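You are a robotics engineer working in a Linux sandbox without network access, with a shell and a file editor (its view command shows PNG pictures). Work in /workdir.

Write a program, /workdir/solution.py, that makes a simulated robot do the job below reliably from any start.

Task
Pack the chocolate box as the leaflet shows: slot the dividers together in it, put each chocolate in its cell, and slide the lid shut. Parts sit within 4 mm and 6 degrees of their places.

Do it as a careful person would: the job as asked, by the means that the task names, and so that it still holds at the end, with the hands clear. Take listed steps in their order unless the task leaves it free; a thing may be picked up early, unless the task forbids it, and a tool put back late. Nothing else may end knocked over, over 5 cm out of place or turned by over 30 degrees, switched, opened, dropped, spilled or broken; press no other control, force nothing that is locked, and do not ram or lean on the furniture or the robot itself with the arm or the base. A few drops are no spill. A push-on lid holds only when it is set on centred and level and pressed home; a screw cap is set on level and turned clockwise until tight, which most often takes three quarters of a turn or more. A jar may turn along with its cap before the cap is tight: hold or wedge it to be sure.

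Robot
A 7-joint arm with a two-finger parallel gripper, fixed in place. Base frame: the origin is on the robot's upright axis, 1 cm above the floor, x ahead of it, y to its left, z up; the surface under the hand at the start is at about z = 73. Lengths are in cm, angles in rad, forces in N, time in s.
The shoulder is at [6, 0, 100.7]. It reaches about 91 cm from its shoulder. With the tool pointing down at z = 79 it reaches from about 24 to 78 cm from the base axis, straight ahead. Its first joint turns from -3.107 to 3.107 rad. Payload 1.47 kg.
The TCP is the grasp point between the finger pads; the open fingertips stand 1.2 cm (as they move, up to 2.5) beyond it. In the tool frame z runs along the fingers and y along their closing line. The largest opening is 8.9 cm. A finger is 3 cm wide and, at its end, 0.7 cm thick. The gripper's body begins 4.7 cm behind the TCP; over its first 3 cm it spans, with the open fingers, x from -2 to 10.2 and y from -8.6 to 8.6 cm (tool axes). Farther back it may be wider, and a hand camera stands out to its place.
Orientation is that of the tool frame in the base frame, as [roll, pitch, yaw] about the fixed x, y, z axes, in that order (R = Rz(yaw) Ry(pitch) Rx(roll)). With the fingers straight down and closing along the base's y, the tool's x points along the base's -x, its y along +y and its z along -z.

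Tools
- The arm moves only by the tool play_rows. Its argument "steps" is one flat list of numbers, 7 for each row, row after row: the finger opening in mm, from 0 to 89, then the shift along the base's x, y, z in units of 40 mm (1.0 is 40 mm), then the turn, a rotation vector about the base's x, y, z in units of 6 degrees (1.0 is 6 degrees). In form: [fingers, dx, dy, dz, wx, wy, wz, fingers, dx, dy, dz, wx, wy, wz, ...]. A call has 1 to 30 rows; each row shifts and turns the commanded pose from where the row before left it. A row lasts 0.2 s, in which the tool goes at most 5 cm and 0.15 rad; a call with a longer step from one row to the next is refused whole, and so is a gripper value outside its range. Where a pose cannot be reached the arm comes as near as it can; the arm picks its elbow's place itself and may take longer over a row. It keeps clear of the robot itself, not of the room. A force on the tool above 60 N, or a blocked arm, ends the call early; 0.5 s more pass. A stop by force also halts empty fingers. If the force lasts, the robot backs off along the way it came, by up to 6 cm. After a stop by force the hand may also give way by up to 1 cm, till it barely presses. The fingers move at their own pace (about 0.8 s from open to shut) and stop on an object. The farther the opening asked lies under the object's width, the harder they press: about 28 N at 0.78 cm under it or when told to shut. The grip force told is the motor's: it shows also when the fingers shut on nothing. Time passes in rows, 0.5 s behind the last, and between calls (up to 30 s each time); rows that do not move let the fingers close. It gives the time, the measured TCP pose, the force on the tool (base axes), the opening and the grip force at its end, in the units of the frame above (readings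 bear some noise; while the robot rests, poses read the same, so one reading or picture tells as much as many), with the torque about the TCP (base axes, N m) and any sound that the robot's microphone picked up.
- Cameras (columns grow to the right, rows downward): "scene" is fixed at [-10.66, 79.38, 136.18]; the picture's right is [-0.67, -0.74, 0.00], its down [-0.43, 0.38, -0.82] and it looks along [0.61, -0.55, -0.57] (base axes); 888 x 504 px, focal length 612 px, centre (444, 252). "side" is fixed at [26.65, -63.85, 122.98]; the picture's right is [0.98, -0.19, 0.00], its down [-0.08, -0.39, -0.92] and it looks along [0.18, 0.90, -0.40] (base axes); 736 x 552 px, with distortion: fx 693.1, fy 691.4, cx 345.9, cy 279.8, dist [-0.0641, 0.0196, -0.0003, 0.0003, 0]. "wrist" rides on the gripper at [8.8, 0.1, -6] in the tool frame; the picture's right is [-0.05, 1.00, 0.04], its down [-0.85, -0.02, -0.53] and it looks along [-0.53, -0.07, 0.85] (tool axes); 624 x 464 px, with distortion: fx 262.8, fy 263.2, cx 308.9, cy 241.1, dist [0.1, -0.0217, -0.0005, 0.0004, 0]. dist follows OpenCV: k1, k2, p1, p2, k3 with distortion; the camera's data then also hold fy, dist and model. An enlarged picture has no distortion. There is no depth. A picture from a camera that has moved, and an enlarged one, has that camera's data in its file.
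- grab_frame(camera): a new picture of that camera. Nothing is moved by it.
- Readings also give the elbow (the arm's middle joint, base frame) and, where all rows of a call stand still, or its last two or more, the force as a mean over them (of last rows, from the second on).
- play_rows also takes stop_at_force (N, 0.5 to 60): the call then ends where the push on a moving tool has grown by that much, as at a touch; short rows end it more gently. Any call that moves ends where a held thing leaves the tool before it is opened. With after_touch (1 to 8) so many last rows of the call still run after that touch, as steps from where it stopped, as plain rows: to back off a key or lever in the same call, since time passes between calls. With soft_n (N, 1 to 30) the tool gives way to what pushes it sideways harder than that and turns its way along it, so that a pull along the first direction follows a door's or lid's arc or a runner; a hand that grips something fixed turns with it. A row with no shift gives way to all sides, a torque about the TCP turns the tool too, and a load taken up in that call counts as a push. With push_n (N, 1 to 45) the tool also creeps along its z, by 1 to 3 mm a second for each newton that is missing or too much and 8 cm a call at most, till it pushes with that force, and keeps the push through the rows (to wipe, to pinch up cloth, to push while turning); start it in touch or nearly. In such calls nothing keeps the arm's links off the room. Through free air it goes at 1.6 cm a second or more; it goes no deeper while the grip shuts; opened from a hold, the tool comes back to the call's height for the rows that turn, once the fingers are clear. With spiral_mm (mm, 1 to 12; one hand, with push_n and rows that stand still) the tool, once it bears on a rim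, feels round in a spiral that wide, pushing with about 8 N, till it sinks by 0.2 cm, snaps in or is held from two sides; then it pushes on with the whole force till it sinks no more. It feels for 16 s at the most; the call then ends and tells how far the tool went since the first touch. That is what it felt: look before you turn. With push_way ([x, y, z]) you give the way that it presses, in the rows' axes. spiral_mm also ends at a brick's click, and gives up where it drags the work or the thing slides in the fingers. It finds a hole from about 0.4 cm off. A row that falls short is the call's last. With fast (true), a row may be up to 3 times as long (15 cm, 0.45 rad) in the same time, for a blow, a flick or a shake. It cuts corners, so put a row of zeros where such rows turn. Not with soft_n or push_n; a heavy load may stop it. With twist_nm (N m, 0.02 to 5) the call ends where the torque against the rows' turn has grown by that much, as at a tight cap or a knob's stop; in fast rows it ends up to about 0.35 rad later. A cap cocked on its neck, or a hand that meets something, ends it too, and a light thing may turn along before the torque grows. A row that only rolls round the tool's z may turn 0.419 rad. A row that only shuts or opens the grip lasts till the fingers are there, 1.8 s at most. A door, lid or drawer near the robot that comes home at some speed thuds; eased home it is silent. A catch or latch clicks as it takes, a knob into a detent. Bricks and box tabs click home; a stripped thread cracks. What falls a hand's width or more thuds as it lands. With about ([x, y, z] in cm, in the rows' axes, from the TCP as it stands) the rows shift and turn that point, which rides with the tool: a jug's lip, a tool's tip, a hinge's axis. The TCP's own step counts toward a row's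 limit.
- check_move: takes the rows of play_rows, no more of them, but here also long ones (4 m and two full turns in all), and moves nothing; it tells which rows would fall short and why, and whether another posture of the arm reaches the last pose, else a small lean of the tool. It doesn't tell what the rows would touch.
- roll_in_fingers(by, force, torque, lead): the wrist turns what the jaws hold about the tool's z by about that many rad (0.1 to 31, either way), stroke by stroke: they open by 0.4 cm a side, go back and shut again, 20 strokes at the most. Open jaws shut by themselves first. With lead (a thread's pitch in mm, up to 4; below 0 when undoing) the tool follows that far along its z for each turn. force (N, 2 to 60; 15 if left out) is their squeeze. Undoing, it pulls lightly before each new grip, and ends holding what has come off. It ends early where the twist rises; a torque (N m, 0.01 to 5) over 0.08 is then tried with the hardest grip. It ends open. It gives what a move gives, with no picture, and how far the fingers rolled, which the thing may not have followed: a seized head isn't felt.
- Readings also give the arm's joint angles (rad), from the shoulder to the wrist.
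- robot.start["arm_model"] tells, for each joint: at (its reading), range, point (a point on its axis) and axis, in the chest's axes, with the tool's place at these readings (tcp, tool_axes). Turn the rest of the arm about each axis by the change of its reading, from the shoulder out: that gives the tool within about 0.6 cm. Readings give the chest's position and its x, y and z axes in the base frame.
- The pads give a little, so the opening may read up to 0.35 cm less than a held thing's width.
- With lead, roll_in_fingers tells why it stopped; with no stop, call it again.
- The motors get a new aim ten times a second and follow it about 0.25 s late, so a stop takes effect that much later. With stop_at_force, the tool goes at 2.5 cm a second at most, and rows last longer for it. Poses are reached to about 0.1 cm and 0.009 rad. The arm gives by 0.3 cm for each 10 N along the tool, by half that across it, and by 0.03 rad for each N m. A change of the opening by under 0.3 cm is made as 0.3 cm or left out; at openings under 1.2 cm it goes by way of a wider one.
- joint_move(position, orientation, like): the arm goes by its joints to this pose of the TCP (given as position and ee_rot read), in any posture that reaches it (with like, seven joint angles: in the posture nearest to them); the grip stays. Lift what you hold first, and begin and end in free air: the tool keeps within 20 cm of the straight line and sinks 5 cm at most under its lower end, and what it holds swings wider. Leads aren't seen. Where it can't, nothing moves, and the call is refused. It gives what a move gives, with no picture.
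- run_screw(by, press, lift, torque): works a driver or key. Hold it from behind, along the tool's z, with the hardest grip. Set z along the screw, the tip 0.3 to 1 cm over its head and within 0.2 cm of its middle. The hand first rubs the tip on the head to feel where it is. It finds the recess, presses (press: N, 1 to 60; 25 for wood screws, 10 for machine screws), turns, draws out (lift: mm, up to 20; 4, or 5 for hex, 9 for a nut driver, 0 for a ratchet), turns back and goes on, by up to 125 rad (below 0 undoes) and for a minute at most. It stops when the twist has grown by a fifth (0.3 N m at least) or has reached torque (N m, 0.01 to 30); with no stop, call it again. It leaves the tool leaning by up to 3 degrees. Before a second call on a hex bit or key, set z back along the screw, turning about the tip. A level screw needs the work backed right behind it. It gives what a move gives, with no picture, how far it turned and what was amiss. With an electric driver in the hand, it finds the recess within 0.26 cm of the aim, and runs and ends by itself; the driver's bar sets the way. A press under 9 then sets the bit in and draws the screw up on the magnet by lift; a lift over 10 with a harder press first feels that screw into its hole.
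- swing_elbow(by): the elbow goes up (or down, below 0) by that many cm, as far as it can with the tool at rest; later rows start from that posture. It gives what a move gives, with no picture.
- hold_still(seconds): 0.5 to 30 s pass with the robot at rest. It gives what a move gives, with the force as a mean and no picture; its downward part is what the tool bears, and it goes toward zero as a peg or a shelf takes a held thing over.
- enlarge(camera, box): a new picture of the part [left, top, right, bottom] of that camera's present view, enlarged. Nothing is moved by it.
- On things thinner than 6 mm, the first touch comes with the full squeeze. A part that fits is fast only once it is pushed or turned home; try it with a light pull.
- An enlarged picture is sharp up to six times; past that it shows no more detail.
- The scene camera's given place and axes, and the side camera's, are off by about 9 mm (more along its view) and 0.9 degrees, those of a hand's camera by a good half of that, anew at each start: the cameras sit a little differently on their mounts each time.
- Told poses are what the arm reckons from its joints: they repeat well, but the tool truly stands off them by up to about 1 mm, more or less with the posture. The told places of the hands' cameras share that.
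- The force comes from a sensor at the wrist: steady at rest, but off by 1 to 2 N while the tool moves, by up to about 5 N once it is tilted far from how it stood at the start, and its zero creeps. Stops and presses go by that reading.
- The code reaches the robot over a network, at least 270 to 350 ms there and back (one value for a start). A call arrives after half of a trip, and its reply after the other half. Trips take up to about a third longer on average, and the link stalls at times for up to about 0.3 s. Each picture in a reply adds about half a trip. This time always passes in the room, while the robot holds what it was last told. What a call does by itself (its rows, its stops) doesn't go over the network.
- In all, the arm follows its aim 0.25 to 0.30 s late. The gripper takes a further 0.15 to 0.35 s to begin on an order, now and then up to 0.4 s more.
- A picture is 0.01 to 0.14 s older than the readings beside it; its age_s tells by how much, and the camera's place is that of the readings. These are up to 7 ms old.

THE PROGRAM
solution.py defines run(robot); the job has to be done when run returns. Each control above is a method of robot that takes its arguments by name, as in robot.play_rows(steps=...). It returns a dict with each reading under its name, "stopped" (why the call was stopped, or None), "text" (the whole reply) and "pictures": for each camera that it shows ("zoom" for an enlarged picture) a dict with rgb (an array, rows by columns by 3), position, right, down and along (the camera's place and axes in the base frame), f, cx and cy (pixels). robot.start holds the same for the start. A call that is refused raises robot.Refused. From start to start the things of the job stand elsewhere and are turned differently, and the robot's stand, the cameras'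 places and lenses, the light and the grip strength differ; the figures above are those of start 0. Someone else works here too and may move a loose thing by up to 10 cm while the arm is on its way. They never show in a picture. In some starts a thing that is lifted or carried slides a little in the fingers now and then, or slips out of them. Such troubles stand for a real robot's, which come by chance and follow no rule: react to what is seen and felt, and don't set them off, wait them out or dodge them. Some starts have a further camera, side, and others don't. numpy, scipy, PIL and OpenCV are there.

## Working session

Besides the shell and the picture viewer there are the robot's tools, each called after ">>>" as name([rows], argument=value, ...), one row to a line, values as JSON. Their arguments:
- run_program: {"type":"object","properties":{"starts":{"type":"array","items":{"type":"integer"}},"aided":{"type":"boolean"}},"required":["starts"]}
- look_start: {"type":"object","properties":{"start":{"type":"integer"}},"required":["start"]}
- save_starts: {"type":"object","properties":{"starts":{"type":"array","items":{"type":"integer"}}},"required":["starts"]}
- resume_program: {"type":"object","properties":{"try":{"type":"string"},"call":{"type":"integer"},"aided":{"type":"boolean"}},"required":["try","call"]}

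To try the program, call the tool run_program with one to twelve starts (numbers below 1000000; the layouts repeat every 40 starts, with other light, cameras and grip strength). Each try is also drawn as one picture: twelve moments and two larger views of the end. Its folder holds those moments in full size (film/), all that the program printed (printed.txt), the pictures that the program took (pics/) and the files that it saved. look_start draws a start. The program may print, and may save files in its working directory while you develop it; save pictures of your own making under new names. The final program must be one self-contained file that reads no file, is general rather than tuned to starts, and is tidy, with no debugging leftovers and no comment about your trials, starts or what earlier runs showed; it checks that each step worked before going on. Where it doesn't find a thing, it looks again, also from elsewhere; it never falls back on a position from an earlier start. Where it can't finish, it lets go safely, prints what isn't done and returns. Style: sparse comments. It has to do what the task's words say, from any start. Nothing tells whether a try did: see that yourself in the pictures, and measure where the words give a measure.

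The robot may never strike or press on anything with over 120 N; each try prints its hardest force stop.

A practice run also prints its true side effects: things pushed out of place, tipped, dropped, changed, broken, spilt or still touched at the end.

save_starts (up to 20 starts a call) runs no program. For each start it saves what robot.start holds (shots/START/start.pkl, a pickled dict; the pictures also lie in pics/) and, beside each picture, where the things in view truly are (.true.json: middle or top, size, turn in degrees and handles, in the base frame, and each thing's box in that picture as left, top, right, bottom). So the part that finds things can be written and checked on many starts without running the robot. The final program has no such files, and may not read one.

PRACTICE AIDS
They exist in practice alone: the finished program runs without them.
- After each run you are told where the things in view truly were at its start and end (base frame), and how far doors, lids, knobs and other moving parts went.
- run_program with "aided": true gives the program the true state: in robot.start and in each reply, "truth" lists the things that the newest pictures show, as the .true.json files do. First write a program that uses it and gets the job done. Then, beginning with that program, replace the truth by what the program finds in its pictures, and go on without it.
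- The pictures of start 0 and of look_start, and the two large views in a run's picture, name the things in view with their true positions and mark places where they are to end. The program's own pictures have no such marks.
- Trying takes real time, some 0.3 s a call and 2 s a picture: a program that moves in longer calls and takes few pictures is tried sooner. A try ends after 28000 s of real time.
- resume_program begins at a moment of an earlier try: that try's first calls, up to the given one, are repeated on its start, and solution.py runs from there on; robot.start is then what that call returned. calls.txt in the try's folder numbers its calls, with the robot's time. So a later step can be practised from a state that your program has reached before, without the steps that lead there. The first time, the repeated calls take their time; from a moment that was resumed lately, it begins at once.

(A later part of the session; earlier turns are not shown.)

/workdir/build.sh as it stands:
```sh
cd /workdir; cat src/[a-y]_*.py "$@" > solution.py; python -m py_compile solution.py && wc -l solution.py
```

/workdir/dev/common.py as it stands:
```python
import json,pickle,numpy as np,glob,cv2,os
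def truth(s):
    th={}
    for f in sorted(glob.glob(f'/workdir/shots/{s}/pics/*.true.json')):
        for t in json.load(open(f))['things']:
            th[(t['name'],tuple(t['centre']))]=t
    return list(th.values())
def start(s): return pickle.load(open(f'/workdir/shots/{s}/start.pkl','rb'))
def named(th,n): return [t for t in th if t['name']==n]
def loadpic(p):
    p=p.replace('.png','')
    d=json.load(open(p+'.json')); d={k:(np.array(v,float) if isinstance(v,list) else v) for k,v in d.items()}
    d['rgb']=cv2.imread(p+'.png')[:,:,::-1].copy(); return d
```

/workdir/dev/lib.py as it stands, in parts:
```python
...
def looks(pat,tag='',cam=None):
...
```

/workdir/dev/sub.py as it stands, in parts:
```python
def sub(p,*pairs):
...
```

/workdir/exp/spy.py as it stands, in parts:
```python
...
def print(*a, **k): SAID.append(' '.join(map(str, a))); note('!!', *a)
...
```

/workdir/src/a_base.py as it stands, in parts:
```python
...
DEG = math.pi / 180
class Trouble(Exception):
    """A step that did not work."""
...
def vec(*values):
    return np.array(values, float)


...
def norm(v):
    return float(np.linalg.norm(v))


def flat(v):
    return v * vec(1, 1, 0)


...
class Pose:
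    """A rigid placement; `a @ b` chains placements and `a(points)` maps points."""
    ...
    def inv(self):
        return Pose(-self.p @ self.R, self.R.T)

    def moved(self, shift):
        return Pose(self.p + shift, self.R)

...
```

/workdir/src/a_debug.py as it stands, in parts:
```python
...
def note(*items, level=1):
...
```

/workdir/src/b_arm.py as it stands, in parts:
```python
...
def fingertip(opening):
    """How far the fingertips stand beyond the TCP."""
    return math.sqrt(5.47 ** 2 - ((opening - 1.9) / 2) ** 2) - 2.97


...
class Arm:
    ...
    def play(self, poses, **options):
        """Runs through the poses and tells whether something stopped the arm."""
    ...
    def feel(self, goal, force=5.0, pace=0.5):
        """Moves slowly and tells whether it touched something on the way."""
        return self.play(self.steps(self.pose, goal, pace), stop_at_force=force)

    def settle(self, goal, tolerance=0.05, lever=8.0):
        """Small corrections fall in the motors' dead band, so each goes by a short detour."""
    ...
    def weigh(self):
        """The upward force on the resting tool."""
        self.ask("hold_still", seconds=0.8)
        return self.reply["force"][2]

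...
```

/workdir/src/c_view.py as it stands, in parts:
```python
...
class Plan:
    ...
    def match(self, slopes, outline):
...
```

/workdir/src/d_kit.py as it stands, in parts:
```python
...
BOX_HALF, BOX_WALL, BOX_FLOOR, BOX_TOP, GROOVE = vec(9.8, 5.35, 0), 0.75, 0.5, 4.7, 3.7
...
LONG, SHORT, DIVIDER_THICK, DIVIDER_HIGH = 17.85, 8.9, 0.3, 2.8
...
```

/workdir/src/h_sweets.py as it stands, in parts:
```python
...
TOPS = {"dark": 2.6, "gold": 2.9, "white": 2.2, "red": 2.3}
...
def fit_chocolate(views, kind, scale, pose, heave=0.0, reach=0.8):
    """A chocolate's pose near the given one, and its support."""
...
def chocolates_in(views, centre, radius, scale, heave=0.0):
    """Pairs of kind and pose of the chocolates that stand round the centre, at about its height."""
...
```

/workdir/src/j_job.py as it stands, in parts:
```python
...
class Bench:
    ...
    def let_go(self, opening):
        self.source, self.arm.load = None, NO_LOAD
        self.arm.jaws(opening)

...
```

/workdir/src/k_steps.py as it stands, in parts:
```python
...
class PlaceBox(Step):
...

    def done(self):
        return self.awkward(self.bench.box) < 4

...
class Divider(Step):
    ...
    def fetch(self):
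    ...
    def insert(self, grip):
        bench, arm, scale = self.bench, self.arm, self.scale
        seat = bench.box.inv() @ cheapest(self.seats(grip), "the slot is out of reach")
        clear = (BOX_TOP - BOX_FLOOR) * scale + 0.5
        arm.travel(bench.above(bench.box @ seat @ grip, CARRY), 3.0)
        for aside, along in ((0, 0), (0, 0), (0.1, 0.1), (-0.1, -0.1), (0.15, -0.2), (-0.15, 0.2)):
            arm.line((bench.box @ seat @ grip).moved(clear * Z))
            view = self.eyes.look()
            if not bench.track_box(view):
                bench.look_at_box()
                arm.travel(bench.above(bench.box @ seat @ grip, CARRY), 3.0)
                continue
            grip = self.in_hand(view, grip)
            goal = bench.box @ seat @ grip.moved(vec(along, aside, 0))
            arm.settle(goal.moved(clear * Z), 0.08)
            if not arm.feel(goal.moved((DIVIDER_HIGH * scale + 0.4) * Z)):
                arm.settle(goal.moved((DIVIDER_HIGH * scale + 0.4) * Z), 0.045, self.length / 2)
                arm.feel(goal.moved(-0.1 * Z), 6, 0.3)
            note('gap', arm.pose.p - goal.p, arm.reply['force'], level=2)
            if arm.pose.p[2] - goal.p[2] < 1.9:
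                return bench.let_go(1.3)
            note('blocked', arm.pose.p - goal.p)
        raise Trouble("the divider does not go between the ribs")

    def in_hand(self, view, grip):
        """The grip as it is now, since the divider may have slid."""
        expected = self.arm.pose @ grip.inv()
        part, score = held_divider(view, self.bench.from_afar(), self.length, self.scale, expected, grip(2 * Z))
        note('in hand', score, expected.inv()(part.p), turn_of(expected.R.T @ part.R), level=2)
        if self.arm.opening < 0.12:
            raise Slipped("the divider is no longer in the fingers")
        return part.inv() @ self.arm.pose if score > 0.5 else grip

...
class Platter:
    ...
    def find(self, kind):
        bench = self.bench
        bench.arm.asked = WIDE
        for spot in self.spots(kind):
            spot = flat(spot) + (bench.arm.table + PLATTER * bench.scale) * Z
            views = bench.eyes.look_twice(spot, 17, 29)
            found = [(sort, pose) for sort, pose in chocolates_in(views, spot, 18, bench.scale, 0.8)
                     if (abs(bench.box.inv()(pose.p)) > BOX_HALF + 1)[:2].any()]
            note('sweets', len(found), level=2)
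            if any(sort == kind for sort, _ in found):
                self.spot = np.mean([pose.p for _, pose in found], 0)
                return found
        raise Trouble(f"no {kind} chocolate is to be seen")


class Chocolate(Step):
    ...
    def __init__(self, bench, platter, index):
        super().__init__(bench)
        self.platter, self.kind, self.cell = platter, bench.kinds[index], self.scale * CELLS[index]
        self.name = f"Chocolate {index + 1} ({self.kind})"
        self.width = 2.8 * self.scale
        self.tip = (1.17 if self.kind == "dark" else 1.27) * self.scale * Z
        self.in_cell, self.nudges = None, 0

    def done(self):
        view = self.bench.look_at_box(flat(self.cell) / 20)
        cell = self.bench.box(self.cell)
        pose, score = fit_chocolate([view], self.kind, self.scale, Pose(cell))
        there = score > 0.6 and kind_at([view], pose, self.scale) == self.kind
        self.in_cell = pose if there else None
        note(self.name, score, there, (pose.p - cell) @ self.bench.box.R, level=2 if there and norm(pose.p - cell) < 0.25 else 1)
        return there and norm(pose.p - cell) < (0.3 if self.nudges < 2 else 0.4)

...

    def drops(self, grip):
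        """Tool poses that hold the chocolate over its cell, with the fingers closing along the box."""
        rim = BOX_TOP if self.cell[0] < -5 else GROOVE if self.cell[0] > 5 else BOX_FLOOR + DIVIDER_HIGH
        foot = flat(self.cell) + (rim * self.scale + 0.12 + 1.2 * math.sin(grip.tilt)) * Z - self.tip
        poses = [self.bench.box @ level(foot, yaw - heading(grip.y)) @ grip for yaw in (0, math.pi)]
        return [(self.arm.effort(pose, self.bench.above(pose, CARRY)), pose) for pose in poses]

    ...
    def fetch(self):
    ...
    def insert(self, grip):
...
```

View /workdir/viz/m.png

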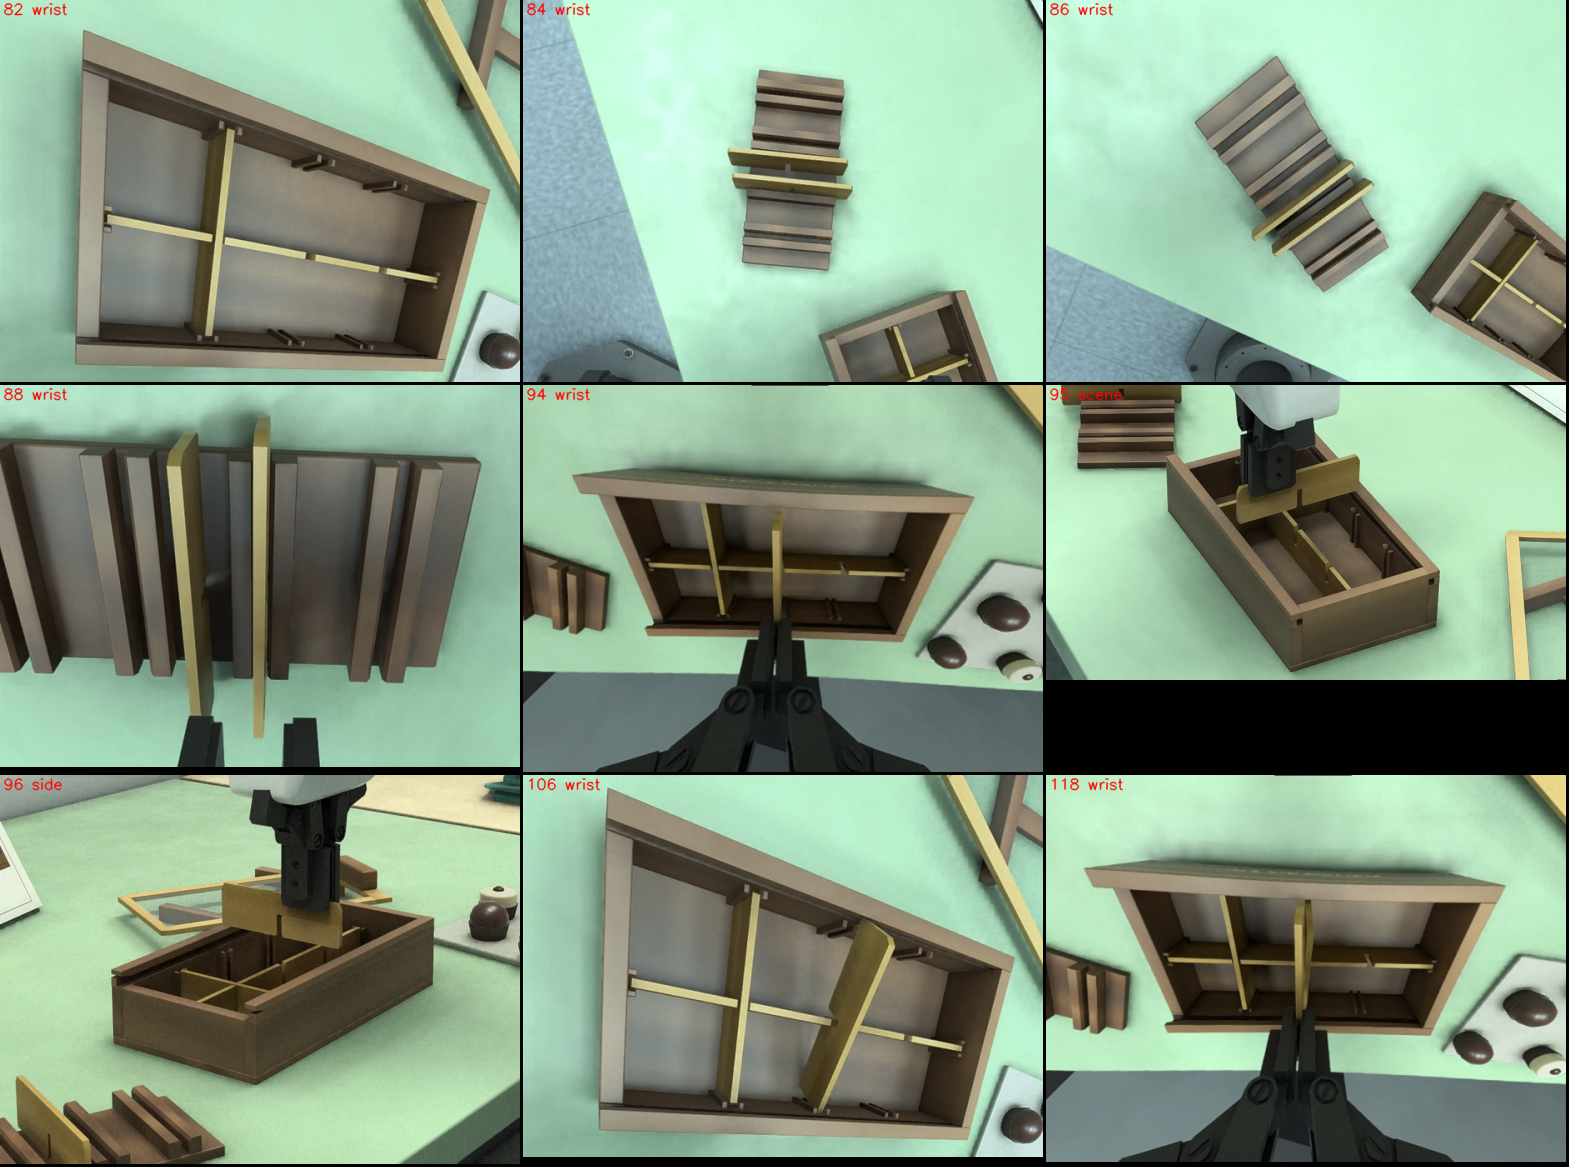

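```bash
cd /workdir/dev; cat judge.py; cat > /tmp/a.py <<'E'
from lib import *
for l in looks('024_start9'):
    if l.call in (73,88,94,95,96,106):
        print(l.call, l.box.p, l.box.yaw/DEG, l.tool.p, l.tool.yaw/DEG)
        for t in l.truth:
            if 'short' in t['name'] or 'box' in t['name']: print('   ',{k:v for k,v in t.items() if k not in('box','handles')})
E
PYTHONPATH=$PYTHONPATH:. python /tmp/a.py | cut -c1-250
```

```text
from lib import *
def judge(th,kinds):
    b=named(th,'chocolate box')
    if not b: return 'no box'
    b=b[0]; s=max(b['size'])/19.6; box=level(vec(*b['centre'])-2.35*s*Z,b['yaw']*DEG); inv=box.inv(); out=[]
    def err(name,p,yaw=None):
        c=[(norm(inv(vec(*t['centre']))-p),max(t['tilt'],0 if yaw is None else abs(wrap((t['yaw']-b['yaw']-yaw)*DEG,math.pi))/DEG)) for t in th if t['name'].startswith(name)]
        return min(c,default=(99,99))
    d=[err('long',s*vec(0,0,1.9),0)]+[err('short',s*vec(x,0,1.9),90) for x in SLOTS]
    H=dict(dark=1.3,gold=1.47,white=1.1,red=1.17)
    c=[err(k,s*(cell+H[k]*Z)) for k,cell in zip(kinds,CELLS)]
    l=[err('sliding',s*vec(.325,0,4.72),0)]
    m=[np.max(x,0) for x in (d,c,l)]
    return ('OK  ' if all(a<.4 and t<=6 for a,t in m) else 'BAD ')+' '.join('%s %.2f/%d'%(n,*v) for n,v in zip(('div','choc','lid'),m))
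if __name__=='__main__':
  for d in sorted(glob.glob('/workdir/runs/%s*'%sys.argv[1])):
    C=pickle.load(open(d+'/calls.pkl','rb')); K=pickle.load(open(d+'/looks.pkl','rb'))
    th=C[K[-1]['call']-1].get('truth') if K else None
    print(d.split('/')[-1],judge(th,K[-1]['kinds']) if th and K[-1]['kinds'] else '')
    N=[x.strip() for x in open(d+'/notes.txt') if ('!!' in x or 'searched' in x or ' blocked [' in x or 'dragged' in x) and 'is packed' not in x]
    for x in N[:int(sys.argv[2]) if len(sys.argv)>2 else 5]: print('    ',x[:130])
73 [47.321 37.505 74.411] 124.45239414966704 [42.86 40.05 83.64] 34.77853816444097
    {'name': 'chocolate box', 'centre': [47.3, 37.5, 76.7], 'size': [19.4, 10.6, 4.6], 'yaw': 124.0, 'tilt': 0, 'foot_top_z': [74.4, 79.0]}
    {'name': 'short divider', 'centre': [31.8, 54.9, 76.3], 'size': [8.9, 0.3, 2.8], 'yaw': -170.0, 'tilt': 0, 'foot_top_z': [75.0, 77.7]}
    {'name': 'short divider', 'centre': [32.6, 53.1, 76.3], 'size': [8.9, 0.3, 2.8], 'yaw': -170.0, 'tilt': 0, 'foot_top_z': [75.0, 77.7]}
    {'name': 'short divider', 'centre': [44.7, 41.3, 80.8], 'size': [8.9, 0.3, 2.8], 'yaw': 35.0, 'tilt': 0, 'foot_top_z': [79.4, 82.2]}
88 [47.324 37.566 74.422] 124.24444982059585 [30.4  52.72 83.18] 9.79757829673708
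    {'name': 'chocolate box', 'centre': [47.3, 37.6, 76.7], 'size': [19.4, 10.6, 4.6], 'yaw': 124.0, 'tilt': 0, 'foot_top_z': [74.4, 79.0]}
    {'name': 'short divider', 'centre': [31.8, 54.9, 76.3], 'size': [8.9, 0.3, 2.8], 'yaw': -170.0, 'tilt': 0, 'foot_top_z': [75.0, 77.7]}
    {'name': 'short divider', 'centre': [32.6, 53.1, 76.3], 'size': [8.9, 0.3, 2.8], 'yaw': -170.0, 'tilt': 0, 'foot_top_z': [75.0, 77.7]}
    {'name': 'short divider', 'centre': [44.8, 41.3, 76.2], 'size': [8.9, 0.3, 2.8], 'yaw': 34.0, 'tilt': 0, 'foot_top_z': [74.9, 77.6]}
    {'name': 'chocolate box leaflet', 'centre': [66.7, 68.5, 87.1], 'size': [40.3, 18.5, 25.4], 'yaw': -46.0, 'tilt': 0, 'foot_top_z': [74.4, 99.8]}
94 [47.324 37.566 74.422] 124.24444982059585 [45.54 36.34 84.11] 34.60665082590173
    {'name': 'chocolate box', 'centre': [47.3, 37.6, 76.7], 'size': [19.4, 10.6, 4.6], 'yaw': 124.0, 'tilt': 0, 'foot_top_z': [74.4, 79.0]}
    {'name': 'short divider', 'centre': [31.8, 54.9, 76.3], 'size': [8.9, 0.3, 2.8], 'yaw': -170.0, 'tilt': 0, 'foot_top_z': [75.0, 77.7]}
    {'name': 'short divider', 'centre': [47.4, 37.6, 80.8], 'size': [8.9, 0.3, 2.8], 'yaw': -145.0, 'tilt': 0, 'foot_top_z': [79.4, 82.2]}
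    {'name': 'short divider', 'centre': [44.8, 41.3, 76.2], 'size': [8.9, 0.3, 2.8], 'yaw': 34.0, 'tilt': 0, 'foot_top_z': [74.9, 77.6]}
95 [47.346 37.531 74.432] 124.26287784977208 [45.54 36.34 84.11] 34.60665082590173
    {'name': 'chocolate box', 'centre': [47.3, 37.6, 76.7], 'size': [19.4, 10.6, 4.6], 'yaw': 124.0, 'tilt': 0, 'foot_top_z': [74.4, 79.0]}
    {'name': 'short divider', 'centre': [31.8, 54.9, 76.3], 'size': [8.9, 0.3, 2.8], 'yaw': -170.0, 'tilt': 0, 'foot_top_z': [75.0, 77.7]}
    {'name': 'short divider', 'centre': [47.4, 37.6, 80.8], 'size': [8.9, 0.3, 2.8], 'yaw': -145.0, 'tilt': 0, 'foot_top_z': [79.4, 82.2]}
    {'name': 'short divider', 'centre': [44.8, 41.3, 76.2], 'size': [8.9, 0.3, 2.8], 'yaw': 34.0, 'tilt': 0, 'foot_top_z': [74.9, 77.6]}
96 [47.346 37.531 74.432] 124.26287784977208 [45.54 36.34 84.11] 34.60665082590173
    {'name': 'chocolate box', 'centre': [47.3, 37.6, 76.7], 'size': [19.4, 10.6, 4.6], 'yaw': 124.0, 'tilt': 0, 'foot_top_z': [74.4, 79.0]}
    {'name': 'short divider', 'centre': [31.8, 54.9, 76.3], 'size': [8.9, 0.3, 2.8], 'yaw': -170.0, 'tilt': 0, 'foot_top_z': [75.0, 77.7]}
    {'name': 'short divider', 'centre': [47.4, 37.6, 80.8], 'size': [8.9, 0.3, 2.8], 'yaw': -145.0, 'tilt': 0, 'foot_top_z': [79.4, 82.2]}
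    {'name': 'short divider', 'centre': [44.8, 41.3, 76.2], 'size': [8.9, 0.3, 2.8], 'yaw': 34.0, 'tilt': 0, 'foot_top_z': [74.9, 77.6]}
106 [47.346 37.531 74.432] 124.26287784977208 [38.81 37.84 87.69] 50.13380707394703
    {'name': 'chocolate box', 'centre': [47.7, 37.8, 76.7], 'size': [19.4, 10.6, 4.6], 'yaw': 124.0, 'tilt': 0, 'foot_top_z': [74.4, 79.0]}
    {'name': 'short divider', 'centre': [31.8, 54.9, 76.3], 'size': [8.9, 0.3, 2.8], 'yaw': -170.0, 'tilt': 0, 'foot_top_z': [75.0, 77.7]}
    {'name': 'short divider', 'centre': [47.7, 37.7, 77.9], 'size': [8.9, 0.3, 2.8], 'yaw': -146.0, 'tilt': 25, 'foot_top_z': [74.8, 81.0]}
    {'name': 'short divider', 'centre': [45.2, 41.5, 76.2], 'size': [8.9, 0.3, 2.8], 'yaw': 34.0, 'tilt': 0, 'foot_top_z': [74.9, 77.6]}
```

```bash
cd /workdir; sed -n 60,80p runs/024_start6/notes.txt | cut -c1-160; sed -n 55,88p runs/024_start35/notes.txt | cut -c1-160; cat dev/t_drops.py
```

```text
#135 hover 1.00 [-0.07 -0.04 0.000] 0.000
#137 took 2.56 2.75 8.20 [0.08 0.02 -0.03]
#140 box 1.00 [-0.018 0.07 0.03]
#140 held 0.85 [-0.76 0.04 0.000]
#144 drop [-0.002 -0.018 0.03] None 7.60
#148 box 1.00 [0.02 -0.05 0.002]
#148 Chocolate 1 (red) 1.00 True [0.13 0.49 -0.001]
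#167 nudge red -0.16 2.20 2.20 [-0.49 -0.14 0.000] [-0.45 -0.17 0.010]
#170 box 1.00 [-0.020 0.02 -0.002]
#170 Chocolate 1 (red) 1.00 True [0.12 0.49 -0.001]
#187 nudge red -0.17 2.60 2.70 [-0.48 -0.14 0.000] [-0.41 -0.15 0.04]
#190 box 1.00 [0.010 -0.017 -0.007]
#190 Chocolate 1 (red) 1.00 True [0.11 0.46 -0.001]
#209 nudge red -0.15 2.50 2.80 [-0.46 -0.14 0.000] [-0.43 -0.14 0.010]
#212 box 1.00 [-0.019 -0.009 -0.03]
#212 Chocolate 1 (red) 1.00 True [0.11 0.46 -0.001]
#231 nudge red -0.14 2.60 3.20 [-0.45 -0.13 0.000] [-0.38 -0.10 0.010]
#234 box 1.00 [-0.03 -0.004 0.04]
#234 Chocolate 1 (red) 1.00 True [0.11 0.43 -0.001]
#253 nudge red -0.16 2.70 2.40 [-0.43 -0.12 0.000] [-0.37 -0.07 0.020]
#256 box 1.00 [0.03 0.011 -0.004]
#146 held 1.00 [0.06 -0.03 -0.000]
#151 drop [0.04 0.06 0.011] None 7.10
#155 box 1.00 [-0.016 0.008 -0.02]
#155 Chocolate 1 (red) 1.00 True [-0.22 -0.34 0.000]
#170 nudge red 0.03 1.60 2.50 [-0.37 0.17 0.000] [-0.39 0.15 -0.010]
#173 box 1.00 [-0.31 0.16 -0.02]
#173 Chocolate 1 (red) 1.00 True [-0.23 -0.29 0.000]
#188 nudge red 0.03 2.10 3.00 [-0.32 0.19 0.000] [-0.35 0.09 -0.04]
#191 box 1.00 [-0.28 0.13 -0.005]
#191 Chocolate 1 (red) 1.00 True [-0.26 -0.23 0.000]
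#196 sweets 7
#198 hover 0.71 [-0.12 0.10 0.000] 0.000
#202 took 2.56 2.66 6.20 [-0.07 -0.09 0.003]
#205 box 0.93 [0.04 -0.020 0.04]
#205 held 1.00 [0.11 -0.002 0.000]
#207 drop [0.011 0.02 0.004] None 5.60
#211 box 1.00 [-0.03 0.03 -0.007]
#211 Chocolate 2 (white) 0.93 True [0.82 -0.29 0.000]
#228 nudge white -0.08 1.90 2.60 [-0.16 -0.86 0.000] [-0.15 -0.85 -0.02]
#231 box 1.00 [-0.12 -0.73 -0.003]
#231 Chocolate 2 (white) 0.93 True [0.72 -0.23 0.000]
#250 nudge white -0.10 3.40 3.70 [-0.11 -0.75 0.000] [-0.11 -0.60 0.000]
#253 box 1.00 [-0.03 -0.53 -0.018]
#253 Chocolate 2 (white) 0.89 True [0.77 -0.22 0.000]
#270 nudge white -0.05 1.70 2.60 [-0.09 -0.79 0.000] [-0.11 -0.74 -0.03]
#273 box 1.00 [-0.09 -0.64 0.013]
#273 Chocolate 2 (white) 0.96 True [0.71 -0.18 0.000]
#292 nudge white -0.11 3.70 3.70 [-0.06 -0.73 0.000] [-0.09 -0.69 0.000]
#295 box 1.00 [-0.06 -0.66 0.003]
#295 Chocolate 2 (white) 0.96 True [0.70 -0.18 0.000]
#312 nudge white -0.09 2.60 3.40 [-0.07 -0.72 0.000] [-0.08 -0.70 0.010]
#315 box 1.00 [-0.03 -0.62 0.015]
#315 Chocolate 2 (white) 1.00 True [0.65 -0.12 0.000]
#315 !! Not done from this step on. Chocolate 2 (white): it did not work after several attempts.
from lib import *
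import re
rows=[]
for f in sorted(sum([glob.glob('/workdir/runs/%s*/notes.txt'%p) for p in sys.argv[1].split(',')],[])):
    last={}
    for x in open(f):
        w=x.split()
        if len(w)<2: continue
        last[w[1]]=x.strip()
        m=re.match(r'#(\d+) Chocolate (\d) \((\w+)\) (\S+) (\w+) \[(\S+) (\S+)',x)
        if m and 'drop' in last:
            rows.append((f.split('/')[-2],int(m[1]),int(m[2]),m[3],float(m[4]),float(m[6]),float(m[7]),last.get('hover'),last.get('took'),last.pop('drop')))
E=np.array([r[5:7] for r in rows]); print(len(E),'median',np.median(abs(E),0),'p90',np.percentile(abs(E),90,0))
for k in (2,3):
    print({v:np.round(np.sqrt(np.mean([r[5]**2+r[6]**2 for r in rows if r[k]==v and r[4]>.9])),2) for v in sorted({r[k] for r in rows})})
for r in rows:
    if math.hypot(*r[5:7])>float(sys.argv[2]): print(*r)
```

```bash
cd /workdir/dev; python t_drops.py 022 0.18; cat ../exp/drop2.py
```

```text
61 median [0.05 0.06] p90 [0.25 0.14]
{1: 0.17, 2: 0.14, 3: 0.16, 4: 0.12, 5: 0.11, 6: 0.14, 7: 0.1, 8: 0.14}
{'dark': 0.13, 'gold': 0.14, 'red': 0.14, 'white': 0.14}
022_start1 150 1 red 1.0 -0.34 0.04 #137 hover 1.00 [-0.015 -0.018 0.000] 0.000 #139 took 2.64 2.69 7.10 [-0.03 -0.014 0.07] #146 drop [-0.012 -0.002 -0.04] None 6.40
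022_start2 192 2 white 1.0 -0.16 -0.11 #175 hover 1.00 [0.08 0.12 0.000] 0.000 #179 took 2.51 2.72 9.60 [-0.10 0.09 -0.08] #188 drop [-0.016 -0.006 0.018] None 9.00
022_start35 174 2 white 1.0 -0.16 -0.14 #161 hover 0.79 [-0.14 0.13 0.000] 0.000 #164 took 2.56 2.66 6.70 [-0.03 -0.03 0.015] #170 drop [0.03 -0.10 0.015] None 7.10
022_start35 195 3 gold 1.0 -0.11 -0.28 #182 hover 1.00 [-0.03 -0.05 0.000] 0.000 #185 took 2.64 2.66 7.10 [0.016 -0.02 -0.09] #191 drop [0.05 0.04 0.06] None 7.30
022_start35 216 4 dark 0.57 0.61 -0.85 #203 hover 1.00 [-0.005 -0.06 0.000] 0.000 #206 took 2.56 2.66 6.60 [-0.017 -0.03 0.014] #212 drop [-0.019 -0.07 0.05] None 6.60
022_start35 238 4 dark 0.61 0.54 -0.6 #224 hover 1.00 [-0.03 -0.011 0.000] 0.000 #228 took 2.64 2.66 8.10 [-0.04 -0.006 0.09] #234 drop [0.020 0.011 -0.04] None 7.70
022_start4 197 4 dark 1.0 -0.25 0.013 #186 hover 1.00 [-0.04 -0.02 0.000] 0.000 #188 took 2.61 2.78 7.10 [0.019 -0.018 -0.04] #193 drop [-0.008 -0.018 0.02] None 7.40
022_start4 216 5 gold 1.0 0.1 -0.22 #205 hover 1.00 [-0.03 -0.015 0.000] 0.000 #207 took 2.55 2.78 6.50 [0.03 -0.004 -0.06] #212 drop [-0.03 -0.04 -0.02] None 5.40
022_start4 278 8 white 0.82 -0.25 -0.04 #261 hover 1.00 [0.013 0.04 0.000] 0.000 #263 took 2.67 2.78 8.30 [-0.05 0.02 -0.05] #274 drop [-0.004 -0.019 -0.04] None 8.50
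022_start5 147 1 red 1.0 0.29 0.04 #136 hover 1.00 [-0.02 -0.03 0.000] 0.000 #138 took 2.55 2.73 6.60 [0.06 0.07 0.09] #143 drop [-0.06 -0.03 -0.006] None 6.80
022_start5 186 3 gold 1.0 -0.17 -0.11 #174 hover 1.00 [-0.04 -0.04 0.000] 0.000 #177 took 2.67 2.73 7.10 [0.04 -0.06 0.06] #182 drop [0.03 0.002 -0.03] None 7.30
022_start6 270 8 white 1.0 -0.18 0.011 #258 hover 1.00 [-0.017 0.002 0.000] 0.000 #260 took 2.56 2.75 5.60 [-0.013 -0.09 0.002] #266 drop [-0.04 0.09 0.03] None 5.90
022_start8 238 6 dark 1.0 -0.25 -0.05 #226 hover 1.00 [0.002 -0.02 0.000] 0.000 #229 took 2.57 2.69 6.60 [0.006 -0.02 0.09] #234 drop [0.009 0.008 0.06] None 6.20


def run(robot):
    bench = Bench(robot); arm = bench.arm
    bench.survey(); bench.read_leaflet(); bench.measure_box()
    platter = Platter(bench); n = 0
    for kind in ('red', 'white', 'gold', 'dark'):
        c = Chocolate(bench, platter, bench.kinds.index(kind))
        part, grip = c.choose(platter.find(kind)); home = part
        bench.hover(part @ grip, c.width + 0.8); last = None
        for i in range(26):
            arm.asked = c.width + 0.8
            arm.line(bench.above(home @ grip, HOVER))
            part, score = fit_chocolate([bench.eyes.look(ring(part(Z), 4))], kind, bench.scale, part)
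            if last: note('DROP', kind, last[0], score, (flat(part.p - last[1].p) @ last[1].R)[:2], last[2])
            if i == 25 or score < 0.6: break
            mode = n % 5; n += 1
            g = grip.moved(0.25 * Z) if mode == 4 else grip
            arm.line(part @ g, 1.0); arm.jaws(c.width - 0.4)
            off = flat(part.p - arm.pose.p) @ arm.pose.x * arm.pose.x
            arm.play(arm.steps(arm.pose, (home @ g).moved(4 * Z), 1.0) + arm.steps((home @ g).moved(4 * Z), (home @ grip).moved(2 * Z), 0.3))
            last = mode, arm.pose.moved(off), arm.reply['finger_force']
            arm.jaws(c.width + (1.2, 0.6, 2.5, 6, 1.2)[mode])
    print('done')
    bench.put_back()
```

```bash
cd /workdir/dev; grep -l DROP ../runs/*/notes.txt; cat > /tmp/a.py <<'E'
from lib import *
import re
for f in sorted(glob.glob('/workdir/runs/023*/notes.txt')):
    R={}
    for x in open(f):
        m=re.match(r'#(\d+) DROP (\w+) (\d) (\S+) \[(\S+) (\S+)\] (\S+)',x)
        if m: R.setdefault(m[2],[]).append((int(m[3]),float(m[5]),float(m[6])))
    for k,v in R.items(): print(f[-17:-10],k,' '.join('%d:%+d'%(a,round(c*100)) for a,b,c in v))
E
PYTHONPATH=$PYTHONPATH:. python /tmp/a.py
```

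```text
../runs/013_start1/notes.txt
../runs/013_start22/notes.txt
../runs/013_start39/notes.txt
../runs/013_start5/notes.txt
../runs/023_start1/notes.txt
../runs/023_start4/notes.txt
../runs/023_start5/notes.txt
../runs/023_start8/notes.txt
_start1 red 0:+5 1:+0 2:-14 3:+0 4:-2 0:-1 1:+0 2:+10 3:+3 4:+0 0:+1 1:-24 2:+30 3:-6 4:-5 0:+3 1:+17 2:-5 3:+21 4:-1 0:-4 1:+3 2:-22 3:+3 4:-11
_start1 white 0:+21 1:+10 2:+11 3:+3 4:-1 0:+5 1:+2 2:+1 3:+3 4:+15 0:+6 1:+14 2:+4 3:+6 4:+8 0:-2 1:+4 2:+5 3:+5 4:+5 0:+7 1:+6 2:+0 3:-2 4:+4
_start1 gold 0:-3 1:+4 2:-29 3:+2 4:+0 0:+3 1:+1 2:-8 3:+4 4:+11 0:-7 1:+1 2:-7 3:+0 4:+4 0:+2 1:+0 2:+2 3:+31 4:-5 0:+10 1:+5 2:+3 3:-12 4:-1
_start1 dark 0:+11 1:+2 2:-17 3:+3 4:+17 0:+1 1:+0 2:+4 3:-3 4:-7 0:-2 1:-2 2:-3 3:+5 4:+7 0:+2 1:+1 2:+2 3:+2 4:+2 0:+5 1:+6 2:-13 3:-15 4:+6
_start4 red 0:+11 1:-6 2:-1 3:-4 4:+4 0:-5 1:-2 2:-7 3:+14 4:-2 0:-4 1:+0 2:-7 3:-1 4:-7 0:-6 1:+0 2:-3 3:+3 4:-8 0:-3 1:-4 2:-2 3:-7 4:+2
_start4 white 0:-26 1:-4 2:-33 3:-4 4:+0 0:-1 1:-3 2:-5 3:+2 4:-2 0:+3 1:+19 2:-1 3:+1 4:+1 0:-1 1:+32 2:+1 3:-2 4:-4 0:+4 1:-2 2:+1 3:+6 4:+0
_start4 gold 0:+30 1:+39 2:-9 3:+19 4:+0 0:-4 1:+0 2:-6 3:-1 4:-2 0:-8 1:-9 2:-4 3:-7 4:-2 0:-8 1:-19 2:+24 3:-1 4:+13 0:+25 1:+21 2:+18 3:-15 4:+1
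_start4 dark 0:-1 1:-16 2:-3 3:+6 4:+1 0:+28 1:+35 2:+0 3:-2 4:-4 0:-3 1:-1 2:+4 3:-2 4:-1 0:-2 1:+0 2:-4 3:+1 4:-36 0:-2 1:-1 2:+0 3:-2 4:-2
_start5 red 0:+0 1:-6 2:-1 3:-3 4:+0 0:-15 1:+8 2:-2 3:-2 4:-1 0:-4 1:+15 2:-4 3:+2 4:+1 0:-5 1:-2 2:+0 3:+26 4:-14 0:-3 1:-1 2:-2 3:-11 4:-3
_start5 white 0:+0 1:-2 2:+5 3:-5 4:-4 0:-4 1:+2 2:-3 3:-2 4:-3 0:-1 1:+9 2:-2 3:-2 4:-4 0:-3 1:+5 2:+0 3:+6 4:-4 0:-1 1:-4 2:-14 3:-3 4:-2
_start5 gold 0:+0 1:+33 2:+29 3:-10 4:-3 0:-6 1:-2 2:-2 3:-6 4:+27 0:-14 1:-24 2:+0 3:+5 4:+13 0:-4 1:-3 2:-3 3:+26 4:-1 0:-5 1:-4 2:-17 3:-14 4:-1
_start5 dark 0:+10 1:-2 2:+4 3:-14 4:+6 0:-3 1:+9 2:-2 3:-6 4:+2 0:-6 1:-13 2:-6 3:-2 4:-3 0:-2 1:-2 2:+5 3:-3 4:-4 0:-19 1:-3 2:+12 3:-12 4:-8
_start8 red 0:+3 1:+0 2:+2 3:+0 4:-4 0:-5 1:+8 2:-2 3:+1 4:-1 0:+4 1:+0 2:+4 3:+2 4:+11 0:+4 1:+3 2:-9 3:+4 4:+0 0:+0 1:+32 2:+1 3:+5 4:+18
_start8 white 0:-1 1:+4 2:+1 3:+4 4:+2 0:+1 1:-11 2:+2 3:+2 4:-8 0:-6 1:+4 2:+9 3:-1 4:+0 0:+0 1:+4 2:+3 3:+0 4:+2 0:+5 1:-3 2:+0 3:+1 4:+0
_start8 gold 0:+26 1:+13 2:+14 3:+2 4:-4 0:+2 1:+3 2:+2 3:+3 4:+14 0:-21 1:+0 2:+1 3:+4 4:+1 0:-1 1:-11 2:+5 3:+2 4:-1 0:-20 1:+14 2:+2 3:-20 4:+2
_start8 dark 0:+4 1:+1 2:+0 3:+0 4:+0 0:-1 1:-29 2:+12 3:-11 4:+4 0:+4 1:-3 2:-2 3:+20 4:-7 0:+22 1:-3 2:-15 3:-24 4:-3 0:+6 1:+3 2:+2 3:-10 4:+1
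```

```bash
cd /workdir; tail -32 runs/013_start1/solution.py | head -5; grep -n -B22 -A12 "note('DROP'" runs/013_start1/solution.py | cut -c1-170 | tail -32; grep -h DROP runs/013_start1/notes.txt | head -24; ls exp
```

```text
    def lg(b, o):
        self.at = self.arm.pose
        _let(b, self.width + self.extra)
    Bench.let_go = lg
    try: old(self, grip)
1554-Chocolate.drops = _drops
1555-_let = Bench.let_go
1556-COUNT = [0]
1557-def _insert(self, grip, old=Chocolate.insert):
1558-    COUNT[0] += 1
1559-    self.extra = (0.15, 0.5, 1.0, 2.0)[(COUNT[0] + COUNT[0] // 5 + int(self.bench.box.p[0] * 10)) % 4]
1560-    def lg(b, o):
1561-        self.at = self.arm.pose
1562-        _let(b, self.width + self.extra)
1563-    Bench.let_go = lg
1564-    try: old(self, grip)
1565-    finally: Bench.let_go = _let
1566-Chocolate.insert = _insert
1567-def _done(self):
1568-    view = self.bench.look_at_box()
1569-    cell = self.bench.box(self.cell)
1570-    pose, score = fit_chocolate([view], self.kind, self.scale, Pose(cell))
1571-    there = score > 0.5 and kind_at([view], pose(1.9 * self.scale * Z)) == self.kind
1572-    if hasattr(self, 'at'):
1573:        note('DROP', self.kind, self.cell[0], self.extra, score, there, flat(pose.p - self.at.p) @ self.at.R, ((pose.p - cell) @ self.bench.box.R)[:2], level=2)
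1574-    return there
1575-Chocolate.done = _done
1576-
1577-
1578-import pickle, traceback
1579-real_run = run
1580-class Spy:
1581-    def __init__(s, robot): s.r = robot; s.start = robot.start; s.Refused = robot.Refused
1582-    def __getattr__(s, name):
1583-        def call(**k):
1584-            r = getattr(s.r, name)(**k)
1585-            CALLS.append(dict({a: b for a, b in r.items() if a != 'pictures'}, name=name, args=k))
#144 DROP red 6.63 0.15 0.75 True [0.04 -0.21 0.001] [-0.27 -0.007]
#161 DROP white 2.21 0.15 0.82 True [-0.03 0.04 0.000] [0.03 0.04]
#181 DROP gold -2.21 1.00 1.00 True [-0.12 0.03 -0.000] [-0.014 -0.05]
#197 DROP dark -6.63 2.00 0.89 True [-0.05 0.02 0.000] [0.02 0.001]
#215 DROP gold 6.63 0.50 0.82 True [-0.12 0.11 -0.000] [0.12 -0.06]
#234 DROP dark 2.21 1.00 0.89 True [-0.05 0.002 -0.000] [0.007 0.06]
#251 DROP red -2.21 2.00 0.61 True [0.02 -0.05 0.000] [-0.007 -0.013]
#267 DROP white -6.63 0.15 0.57 True [0.36 0.03 0.001] [0.005 0.42]
drop.py
drop2.py
e1.py
e2.py
e3.py
e4.py
e5.py
grip.py
lib0.py
lidonly.py
offc.py
spy.py
```

```bash
cd /workdir/dev; cat > t_held.py <<'E'
from lib import *
for l in looks(sys.argv[1],'Chocolate.insert','wrist'):
    if 'look_at_box' in ' '.join(l.tags): continue
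    c=[t for t in l.truth if t['name'].split()[0] in TOPS and norm(vec(*t['centre'])-l.tool.p)<5]
    for t in c:
        k=t['name'].split()[0]; H=dict(dark=1.3,gold=1.47,white=1.1,red=1.17)[k]*l.scale
        e=l.tool.inv()(vec(*t['centre']))-(fingertip(2.8*l.scale)+(1.17 if k=='dark' else 1.27)*l.scale-H)*Z
        if norm(e)>float(sys.argv[2]) or t['tilt']>2: print(l.run,l.call,k,e.round(2),t['tilt'],'lean %.0f'%(l.tool.tilt/DEG))
E
python t_held.py 019,020,021,022,024 0.22; grep -h "in hand" ../runs/02[24]*/notes.txt | awk '{ if ($4+0>0.3) print }' | grep -v lid | awk -F'[][]' '{split($2,a," "); split($4,b," "); if (a[1]^2+a[3]^2>0.05 || b[2]^2>0.0009) print}'
```

```text
019_start8 155 white [-0.15 -0.03  0.27] 0 lean 0
022_start1 274 white [0.09 0.01 0.2 ] 0 lean 0
022_start2 294 red [-0.21 -0.02  0.05] 0 lean 0
022_start35 167 white [ 0.17  0.03 -0.15] 0 lean 0
022_start4 154 white [-0.07 -0.06  0.24] 0 lean 0
022_start4 210 gold [-0.04 -0.    0.26] 0 lean 0
022_start5 161 white [-0.06  0.02  0.23] 0 lean 0
022_start7 224 dark [ 0.02 -0.03 -0.3 ] 0 lean 1
022_start7 263 white [-0.08 -0.09  0.24] 0 lean 0
022_start8 155 white [-0.06 -0.01  0.31] 0 lean 0
022_start8 269 white [-0.1  -0.06  0.24] 0 lean 0
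#135 in hand 1.00 [-0.27 0.002 0.04] [-0.000 -0.002 -0.001]
#36 in hand 0.91 [0.11 -0.03 -0.24] [-0.000 -0.001 0.002]
#37 in hand 1.00 [-0.05 0.11 -0.32] [-0.000 0.07 -0.003]
#138 in hand 0.95 [-0.09 0.015 0.25] [0.000 -0.08 -0.004]
```

```bash
cd /workdir/dev; cat > t_plat.py <<'E'
from lib import *
import collections
E=collections.defaultdict(list); prev=[]; H=collections.defaultdict(list)
for l in looks(sys.argv[1],'Chocolate.fetch','wrist'):
    if 'Platter.find' in ' '.join(l.tags):
        prev=(prev+[l])[-2:]; continue
    if int(l.step.split()[1]) not in (1,2,3,4,5,6,7,8): continue
    kind=l.step.split('(')[1][:-1]; s=l.scale
    t=min([t for t in l.truth if t['name'].startswith(kind)],key=lambda t:norm(flat(vec(*t['centre'])-l.tool.p)),default=None)
    if not t: continue
    T=flat(vec(*t['centre']))+t['foot_top_z'][0]*Z
    g=Pose(flat(T)+(l.table+.6*s)*Z+vec(.1,-.1,0)); V=[p.view for p in prev]
    a,sc=fit_chocolate(V,kind,s,g,0.8)
    b,_=fit_chocolate([l.view],kind,s,a); c,_=fit_chocolate([l.view],kind,s,g); d,_=fit_chocolate(V,kind,s,g); e,_=fit_chocolate(V+[l.view],kind,s,g,0.4)
    R=l.tool.R
    row=np.r_[a.p[2]-T[2],g.p[2]-T[2],e.p[2]-T[2],((a.p-T)@R)[:2],((b.p-T)@R)[:2],((c.p-T)@R)[:2],((d.p-T)@R)[:2],((e.p-T)@R)[:2]]
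    E[kind].append(row); E[l.run].append(row); E['all'].append(row)
print('zfree zsnap zall | two xy | hoverfree | hoversnap | twosnap | all3')
for k,v in E.items(): print(k.ljust(12),(np.mean(v,0)*100).round(),(np.std(v,0)*100).round())
E
python t_plat.py 022
```

```text
zfree zsnap zall | two xy | hoverfree | hoversnap | twosnap | all3
red          [-5. -2. -3. -1. -0. -3.  0. -1.  1. -1. -0. -1. -0.] [6. 6. 5. 4. 5. 8. 5. 6. 5. 4. 5. 4. 5.]
022_start1   [-4.  5.  1. -4.  3. -8.  4. -3.  3. -4.  2. -5.  3.] [2. 0. 6. 3. 3. 4. 3. 4. 3. 3. 4. 3. 3.]
all          [-6. -2. -2. -0. -0. -3.  1. -1.  1. -1. -0. -0.  0.] [9. 6. 7. 5. 6. 6. 5. 5. 5. 5. 6. 5. 5.]
white        [ 3. -2.  7. -0. -0.  0.  0. -4.  0. -1. -0.  1. -0.] [10.  6.  6.  5.  8.  7.  6.  5.  6.  5.  8.  4.  6.]
gold         [-11.  -2.  -6.   1.  -1.  -4.   1.   2.   1.  -0.  -1.  -0.  -0.] [5. 6. 4. 4. 6. 4. 5. 4. 5. 4. 6. 4. 5.]
dark         [-9. -3. -5. -1. -0. -4.  1. -0.  1. -0. -0. -1.  0.] [5. 6. 4. 5. 5. 5. 4. 4. 4. 6. 5. 5. 5.]
022_start2   [-3.  2. -2.  1. -3.  2. -0.  4. -0.  1. -3.  1. -2.] [5. 0. 3. 3. 3. 5. 2. 3. 3. 3. 3. 3. 3.]
022_start35  [-14. -13.  -8.   3.   3.   2.   3.   1.   2.   3.   2.   4.   2.] [4. 0. 4. 3. 7. 5. 3. 6. 3. 3. 6. 2. 4.]
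022_start4   [-1.  3.  4.  0.  0. -3. -1. -1.  0.  0.  0.  0. -0.] [10.  0.  6.  2.  3.  4.  3.  2.  4.  3.  3.  2.  3.]
022_start5   [-8. -7. -4.  0. -5. -3. -1. -3. -1. -0. -4. -1. -2.] [12.  0.  5.  3.  4.  7.  3.  3.  3.  3.  4.  3.  3.]
022_start6   [-4.  1.  1.  2. -9. -2. -7.  1. -7.  2. -9.  2. -8.] [4. 0. 7. 6. 4. 4. 3. 4. 4. 6. 3. 5. 3.]
022_start7   [-12. -11.  -9.  -5.   2.  -7.   1.  -6.   1.  -5.   2.  -5.   2.] [9. 0. 5. 3. 3. 6. 4. 3. 3. 3. 4. 3. 3.]
022_start8   [-4. -2.  0.  0.  8. -1.  8. -0.  8. -0.  7.  2.  8.] [9. 0. 7. 5. 2. 5. 2. 6. 2. 5. 3. 3. 2.]
```

```bash
cd /workdir/dev; cat > /tmp/a.py <<'E'
from lib import *
C=pickle.load(open('/workdir/runs/024_start9/calls.pkl','rb'))
for i in list(range(49,57))+list(range(91,104)):
    c=C[i-1]
    if 'torque' in c and c['name']=='play_rows': print(i,c['position'],c['force'],c['torque'])
E
PYTHONPATH=$PYTHONPATH:. python /tmp/a.py; cat sub.py
```

```text
50 [48.67, 35.63, 83.8] [0.3, 0.0, 0.0] [-0.01, 0.05, 0.0]
51 [48.71, 35.64, 82.3] [0.0, 0.1, 0.1] [-0.01, 0.0, 0.0]
52 [48.59, 35.51, 82.29] [0.4, 0.1, -0.2] [-0.02, 0.06, 0.0]
53 [48.77, 35.61, 82.28] [0.3, 0.2, -0.3] [-0.04, 0.04, 0.01]
54 [48.6, 35.55, 82.27] [0.3, 0.1, -0.1] [-0.02, 0.04, 0.01]
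55 [48.62, 35.56, 82.24] [0.6, 0.1, -0.2] [-0.02, 0.09, 0.01]
56 [48.65, 35.58, 79.15] [-0.1, -0.5, 2.2] [0.09, 0.11, 0.04]
91 [30.37, 52.69, 84.91] [0.2, -0.3, -0.1] [0.04, 0.04, 0.0]
92 [45.46, 36.37, 84.91] [-0.1, 0.0, -0.1] [0.0, -0.01, 0.0]
93 [45.54, 36.34, 84.11] [0.3, 0.1, -0.2] [-0.01, 0.04, 0.01]
97 [45.59, 36.34, 84.23] [0.2, 0.2, 0.0] [-0.02, 0.03, 0.0]
98 [45.65, 36.42, 83.0] [0.1, 0.2, 3.2] [0.12, -0.1, 0.04]
99 [45.54, 36.35, 82.65] [0.3, 0.0, 3.0] [0.13, -0.18, 0.0]
100 [45.44, 36.21, 82.44] [-0.1, 0.0, -0.3] [0.0, -0.02, 0.0]
101 [45.61, 36.35, 82.76] [0.3, 0.2, -0.3] [-0.02, 0.05, 0.0]
102 [45.68, 36.37, 79.92] [0.7, -0.1, 0.5] [-0.01, 0.03, 0.01]
103 [45.6, 36.37, 79.93] [0.2, 0.2, -0.1] [-0.02, 0.04, 0.01]
def sub(p,*pairs):
    p='/workdir/'+p; s=open(p).read()
    for a,b in zip(pairs[::2],pairs[1::2]):
        if isinstance(a,tuple):
            i=s.index(a[0]); j=s.index(a[1],i+1) if a[1] else len(s); s=s[:i]+b+s[j:]
        else:
            assert s.count(a)==1,(s.count(a),a); s=s.replace(a,b)
    open(p,'w').write(s)
```

```bash
cd /workdir; cat > /tmp/e.py <<'E'
import sys; sys.path.insert(0,'dev')
from sub import sub
sub('src/k_steps.py',
("            arm.settle(goal.moved(clear * Z), 0.08)","        raise Trouble(\"the divider does not go"),
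'''            if self.lower(goal):
                return bench.let_go(1.3)
            note('blocked', arm.pose.p - goal.p, arm.reply['force'])
''',
"    def in_hand(self, view, grip):",
'''    def lower(self, goal):
        """Goes just past the rim, the ribs' tops and the notches in turn; False if one of them bears."""
        arm, scale = self.arm, self.scale
        for height, tolerance in ((BOX_TOP - BOX_FLOOR, 0.06), (DIVIDER_HIGH, 0.045), (DIVIDER_HIGH / 2, None)):
            if tolerance:
                ready = goal.moved((height * scale + 0.35) * Z)
                arm.play([ready])
                arm.settle(ready, tolerance, self.length / 2)
            free = arm.weigh()
            if arm.feel(goal.moved((height * scale - 0.45) * Z), 5, 0.3) or arm.weigh() - free > 0.9:
                return False
            note('lower', height, arm.pose.p - goal.p, arm.reply['force'][2] - free)
        arm.feel(goal.moved(-0.1 * Z), 6, 0.3)
        note('gap', arm.pose.p - goal.p, arm.reply['force'], level=2)
        return True

    def in_hand(self, view, grip):''',
'''            found = [(sort, pose) for sort, pose in chocolates_in(views, spot, 18, bench.scale, 0.8)
''','''            found = [(sort, Pose(flat(pose.p) + spot[2] * Z) if abs(pose.p[2] - spot[2]) < 0.35 else pose)
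                     for sort, pose in chocolates_in(views, spot, 18, bench.scale, 0.8)
''',
"(1.17 if self.kind == \"dark\" else 1.27)","(1.3 if self.kind == \"dark\" else 1.42)",
("        self.in_cell, self.nudges = None, 0","\n    def done"),"",
("        self.in_cell = pose if there else None","        note(self.name, score, there"),"",
("        return there and norm(pose.p - cell) <","    def drops("),
'''        return there

    def act(self):
        self.insert(self.fetch())

''')
E
python /tmp/e.py; bash build.sh exp/spy.py
```

```text
1794 solution.py
```

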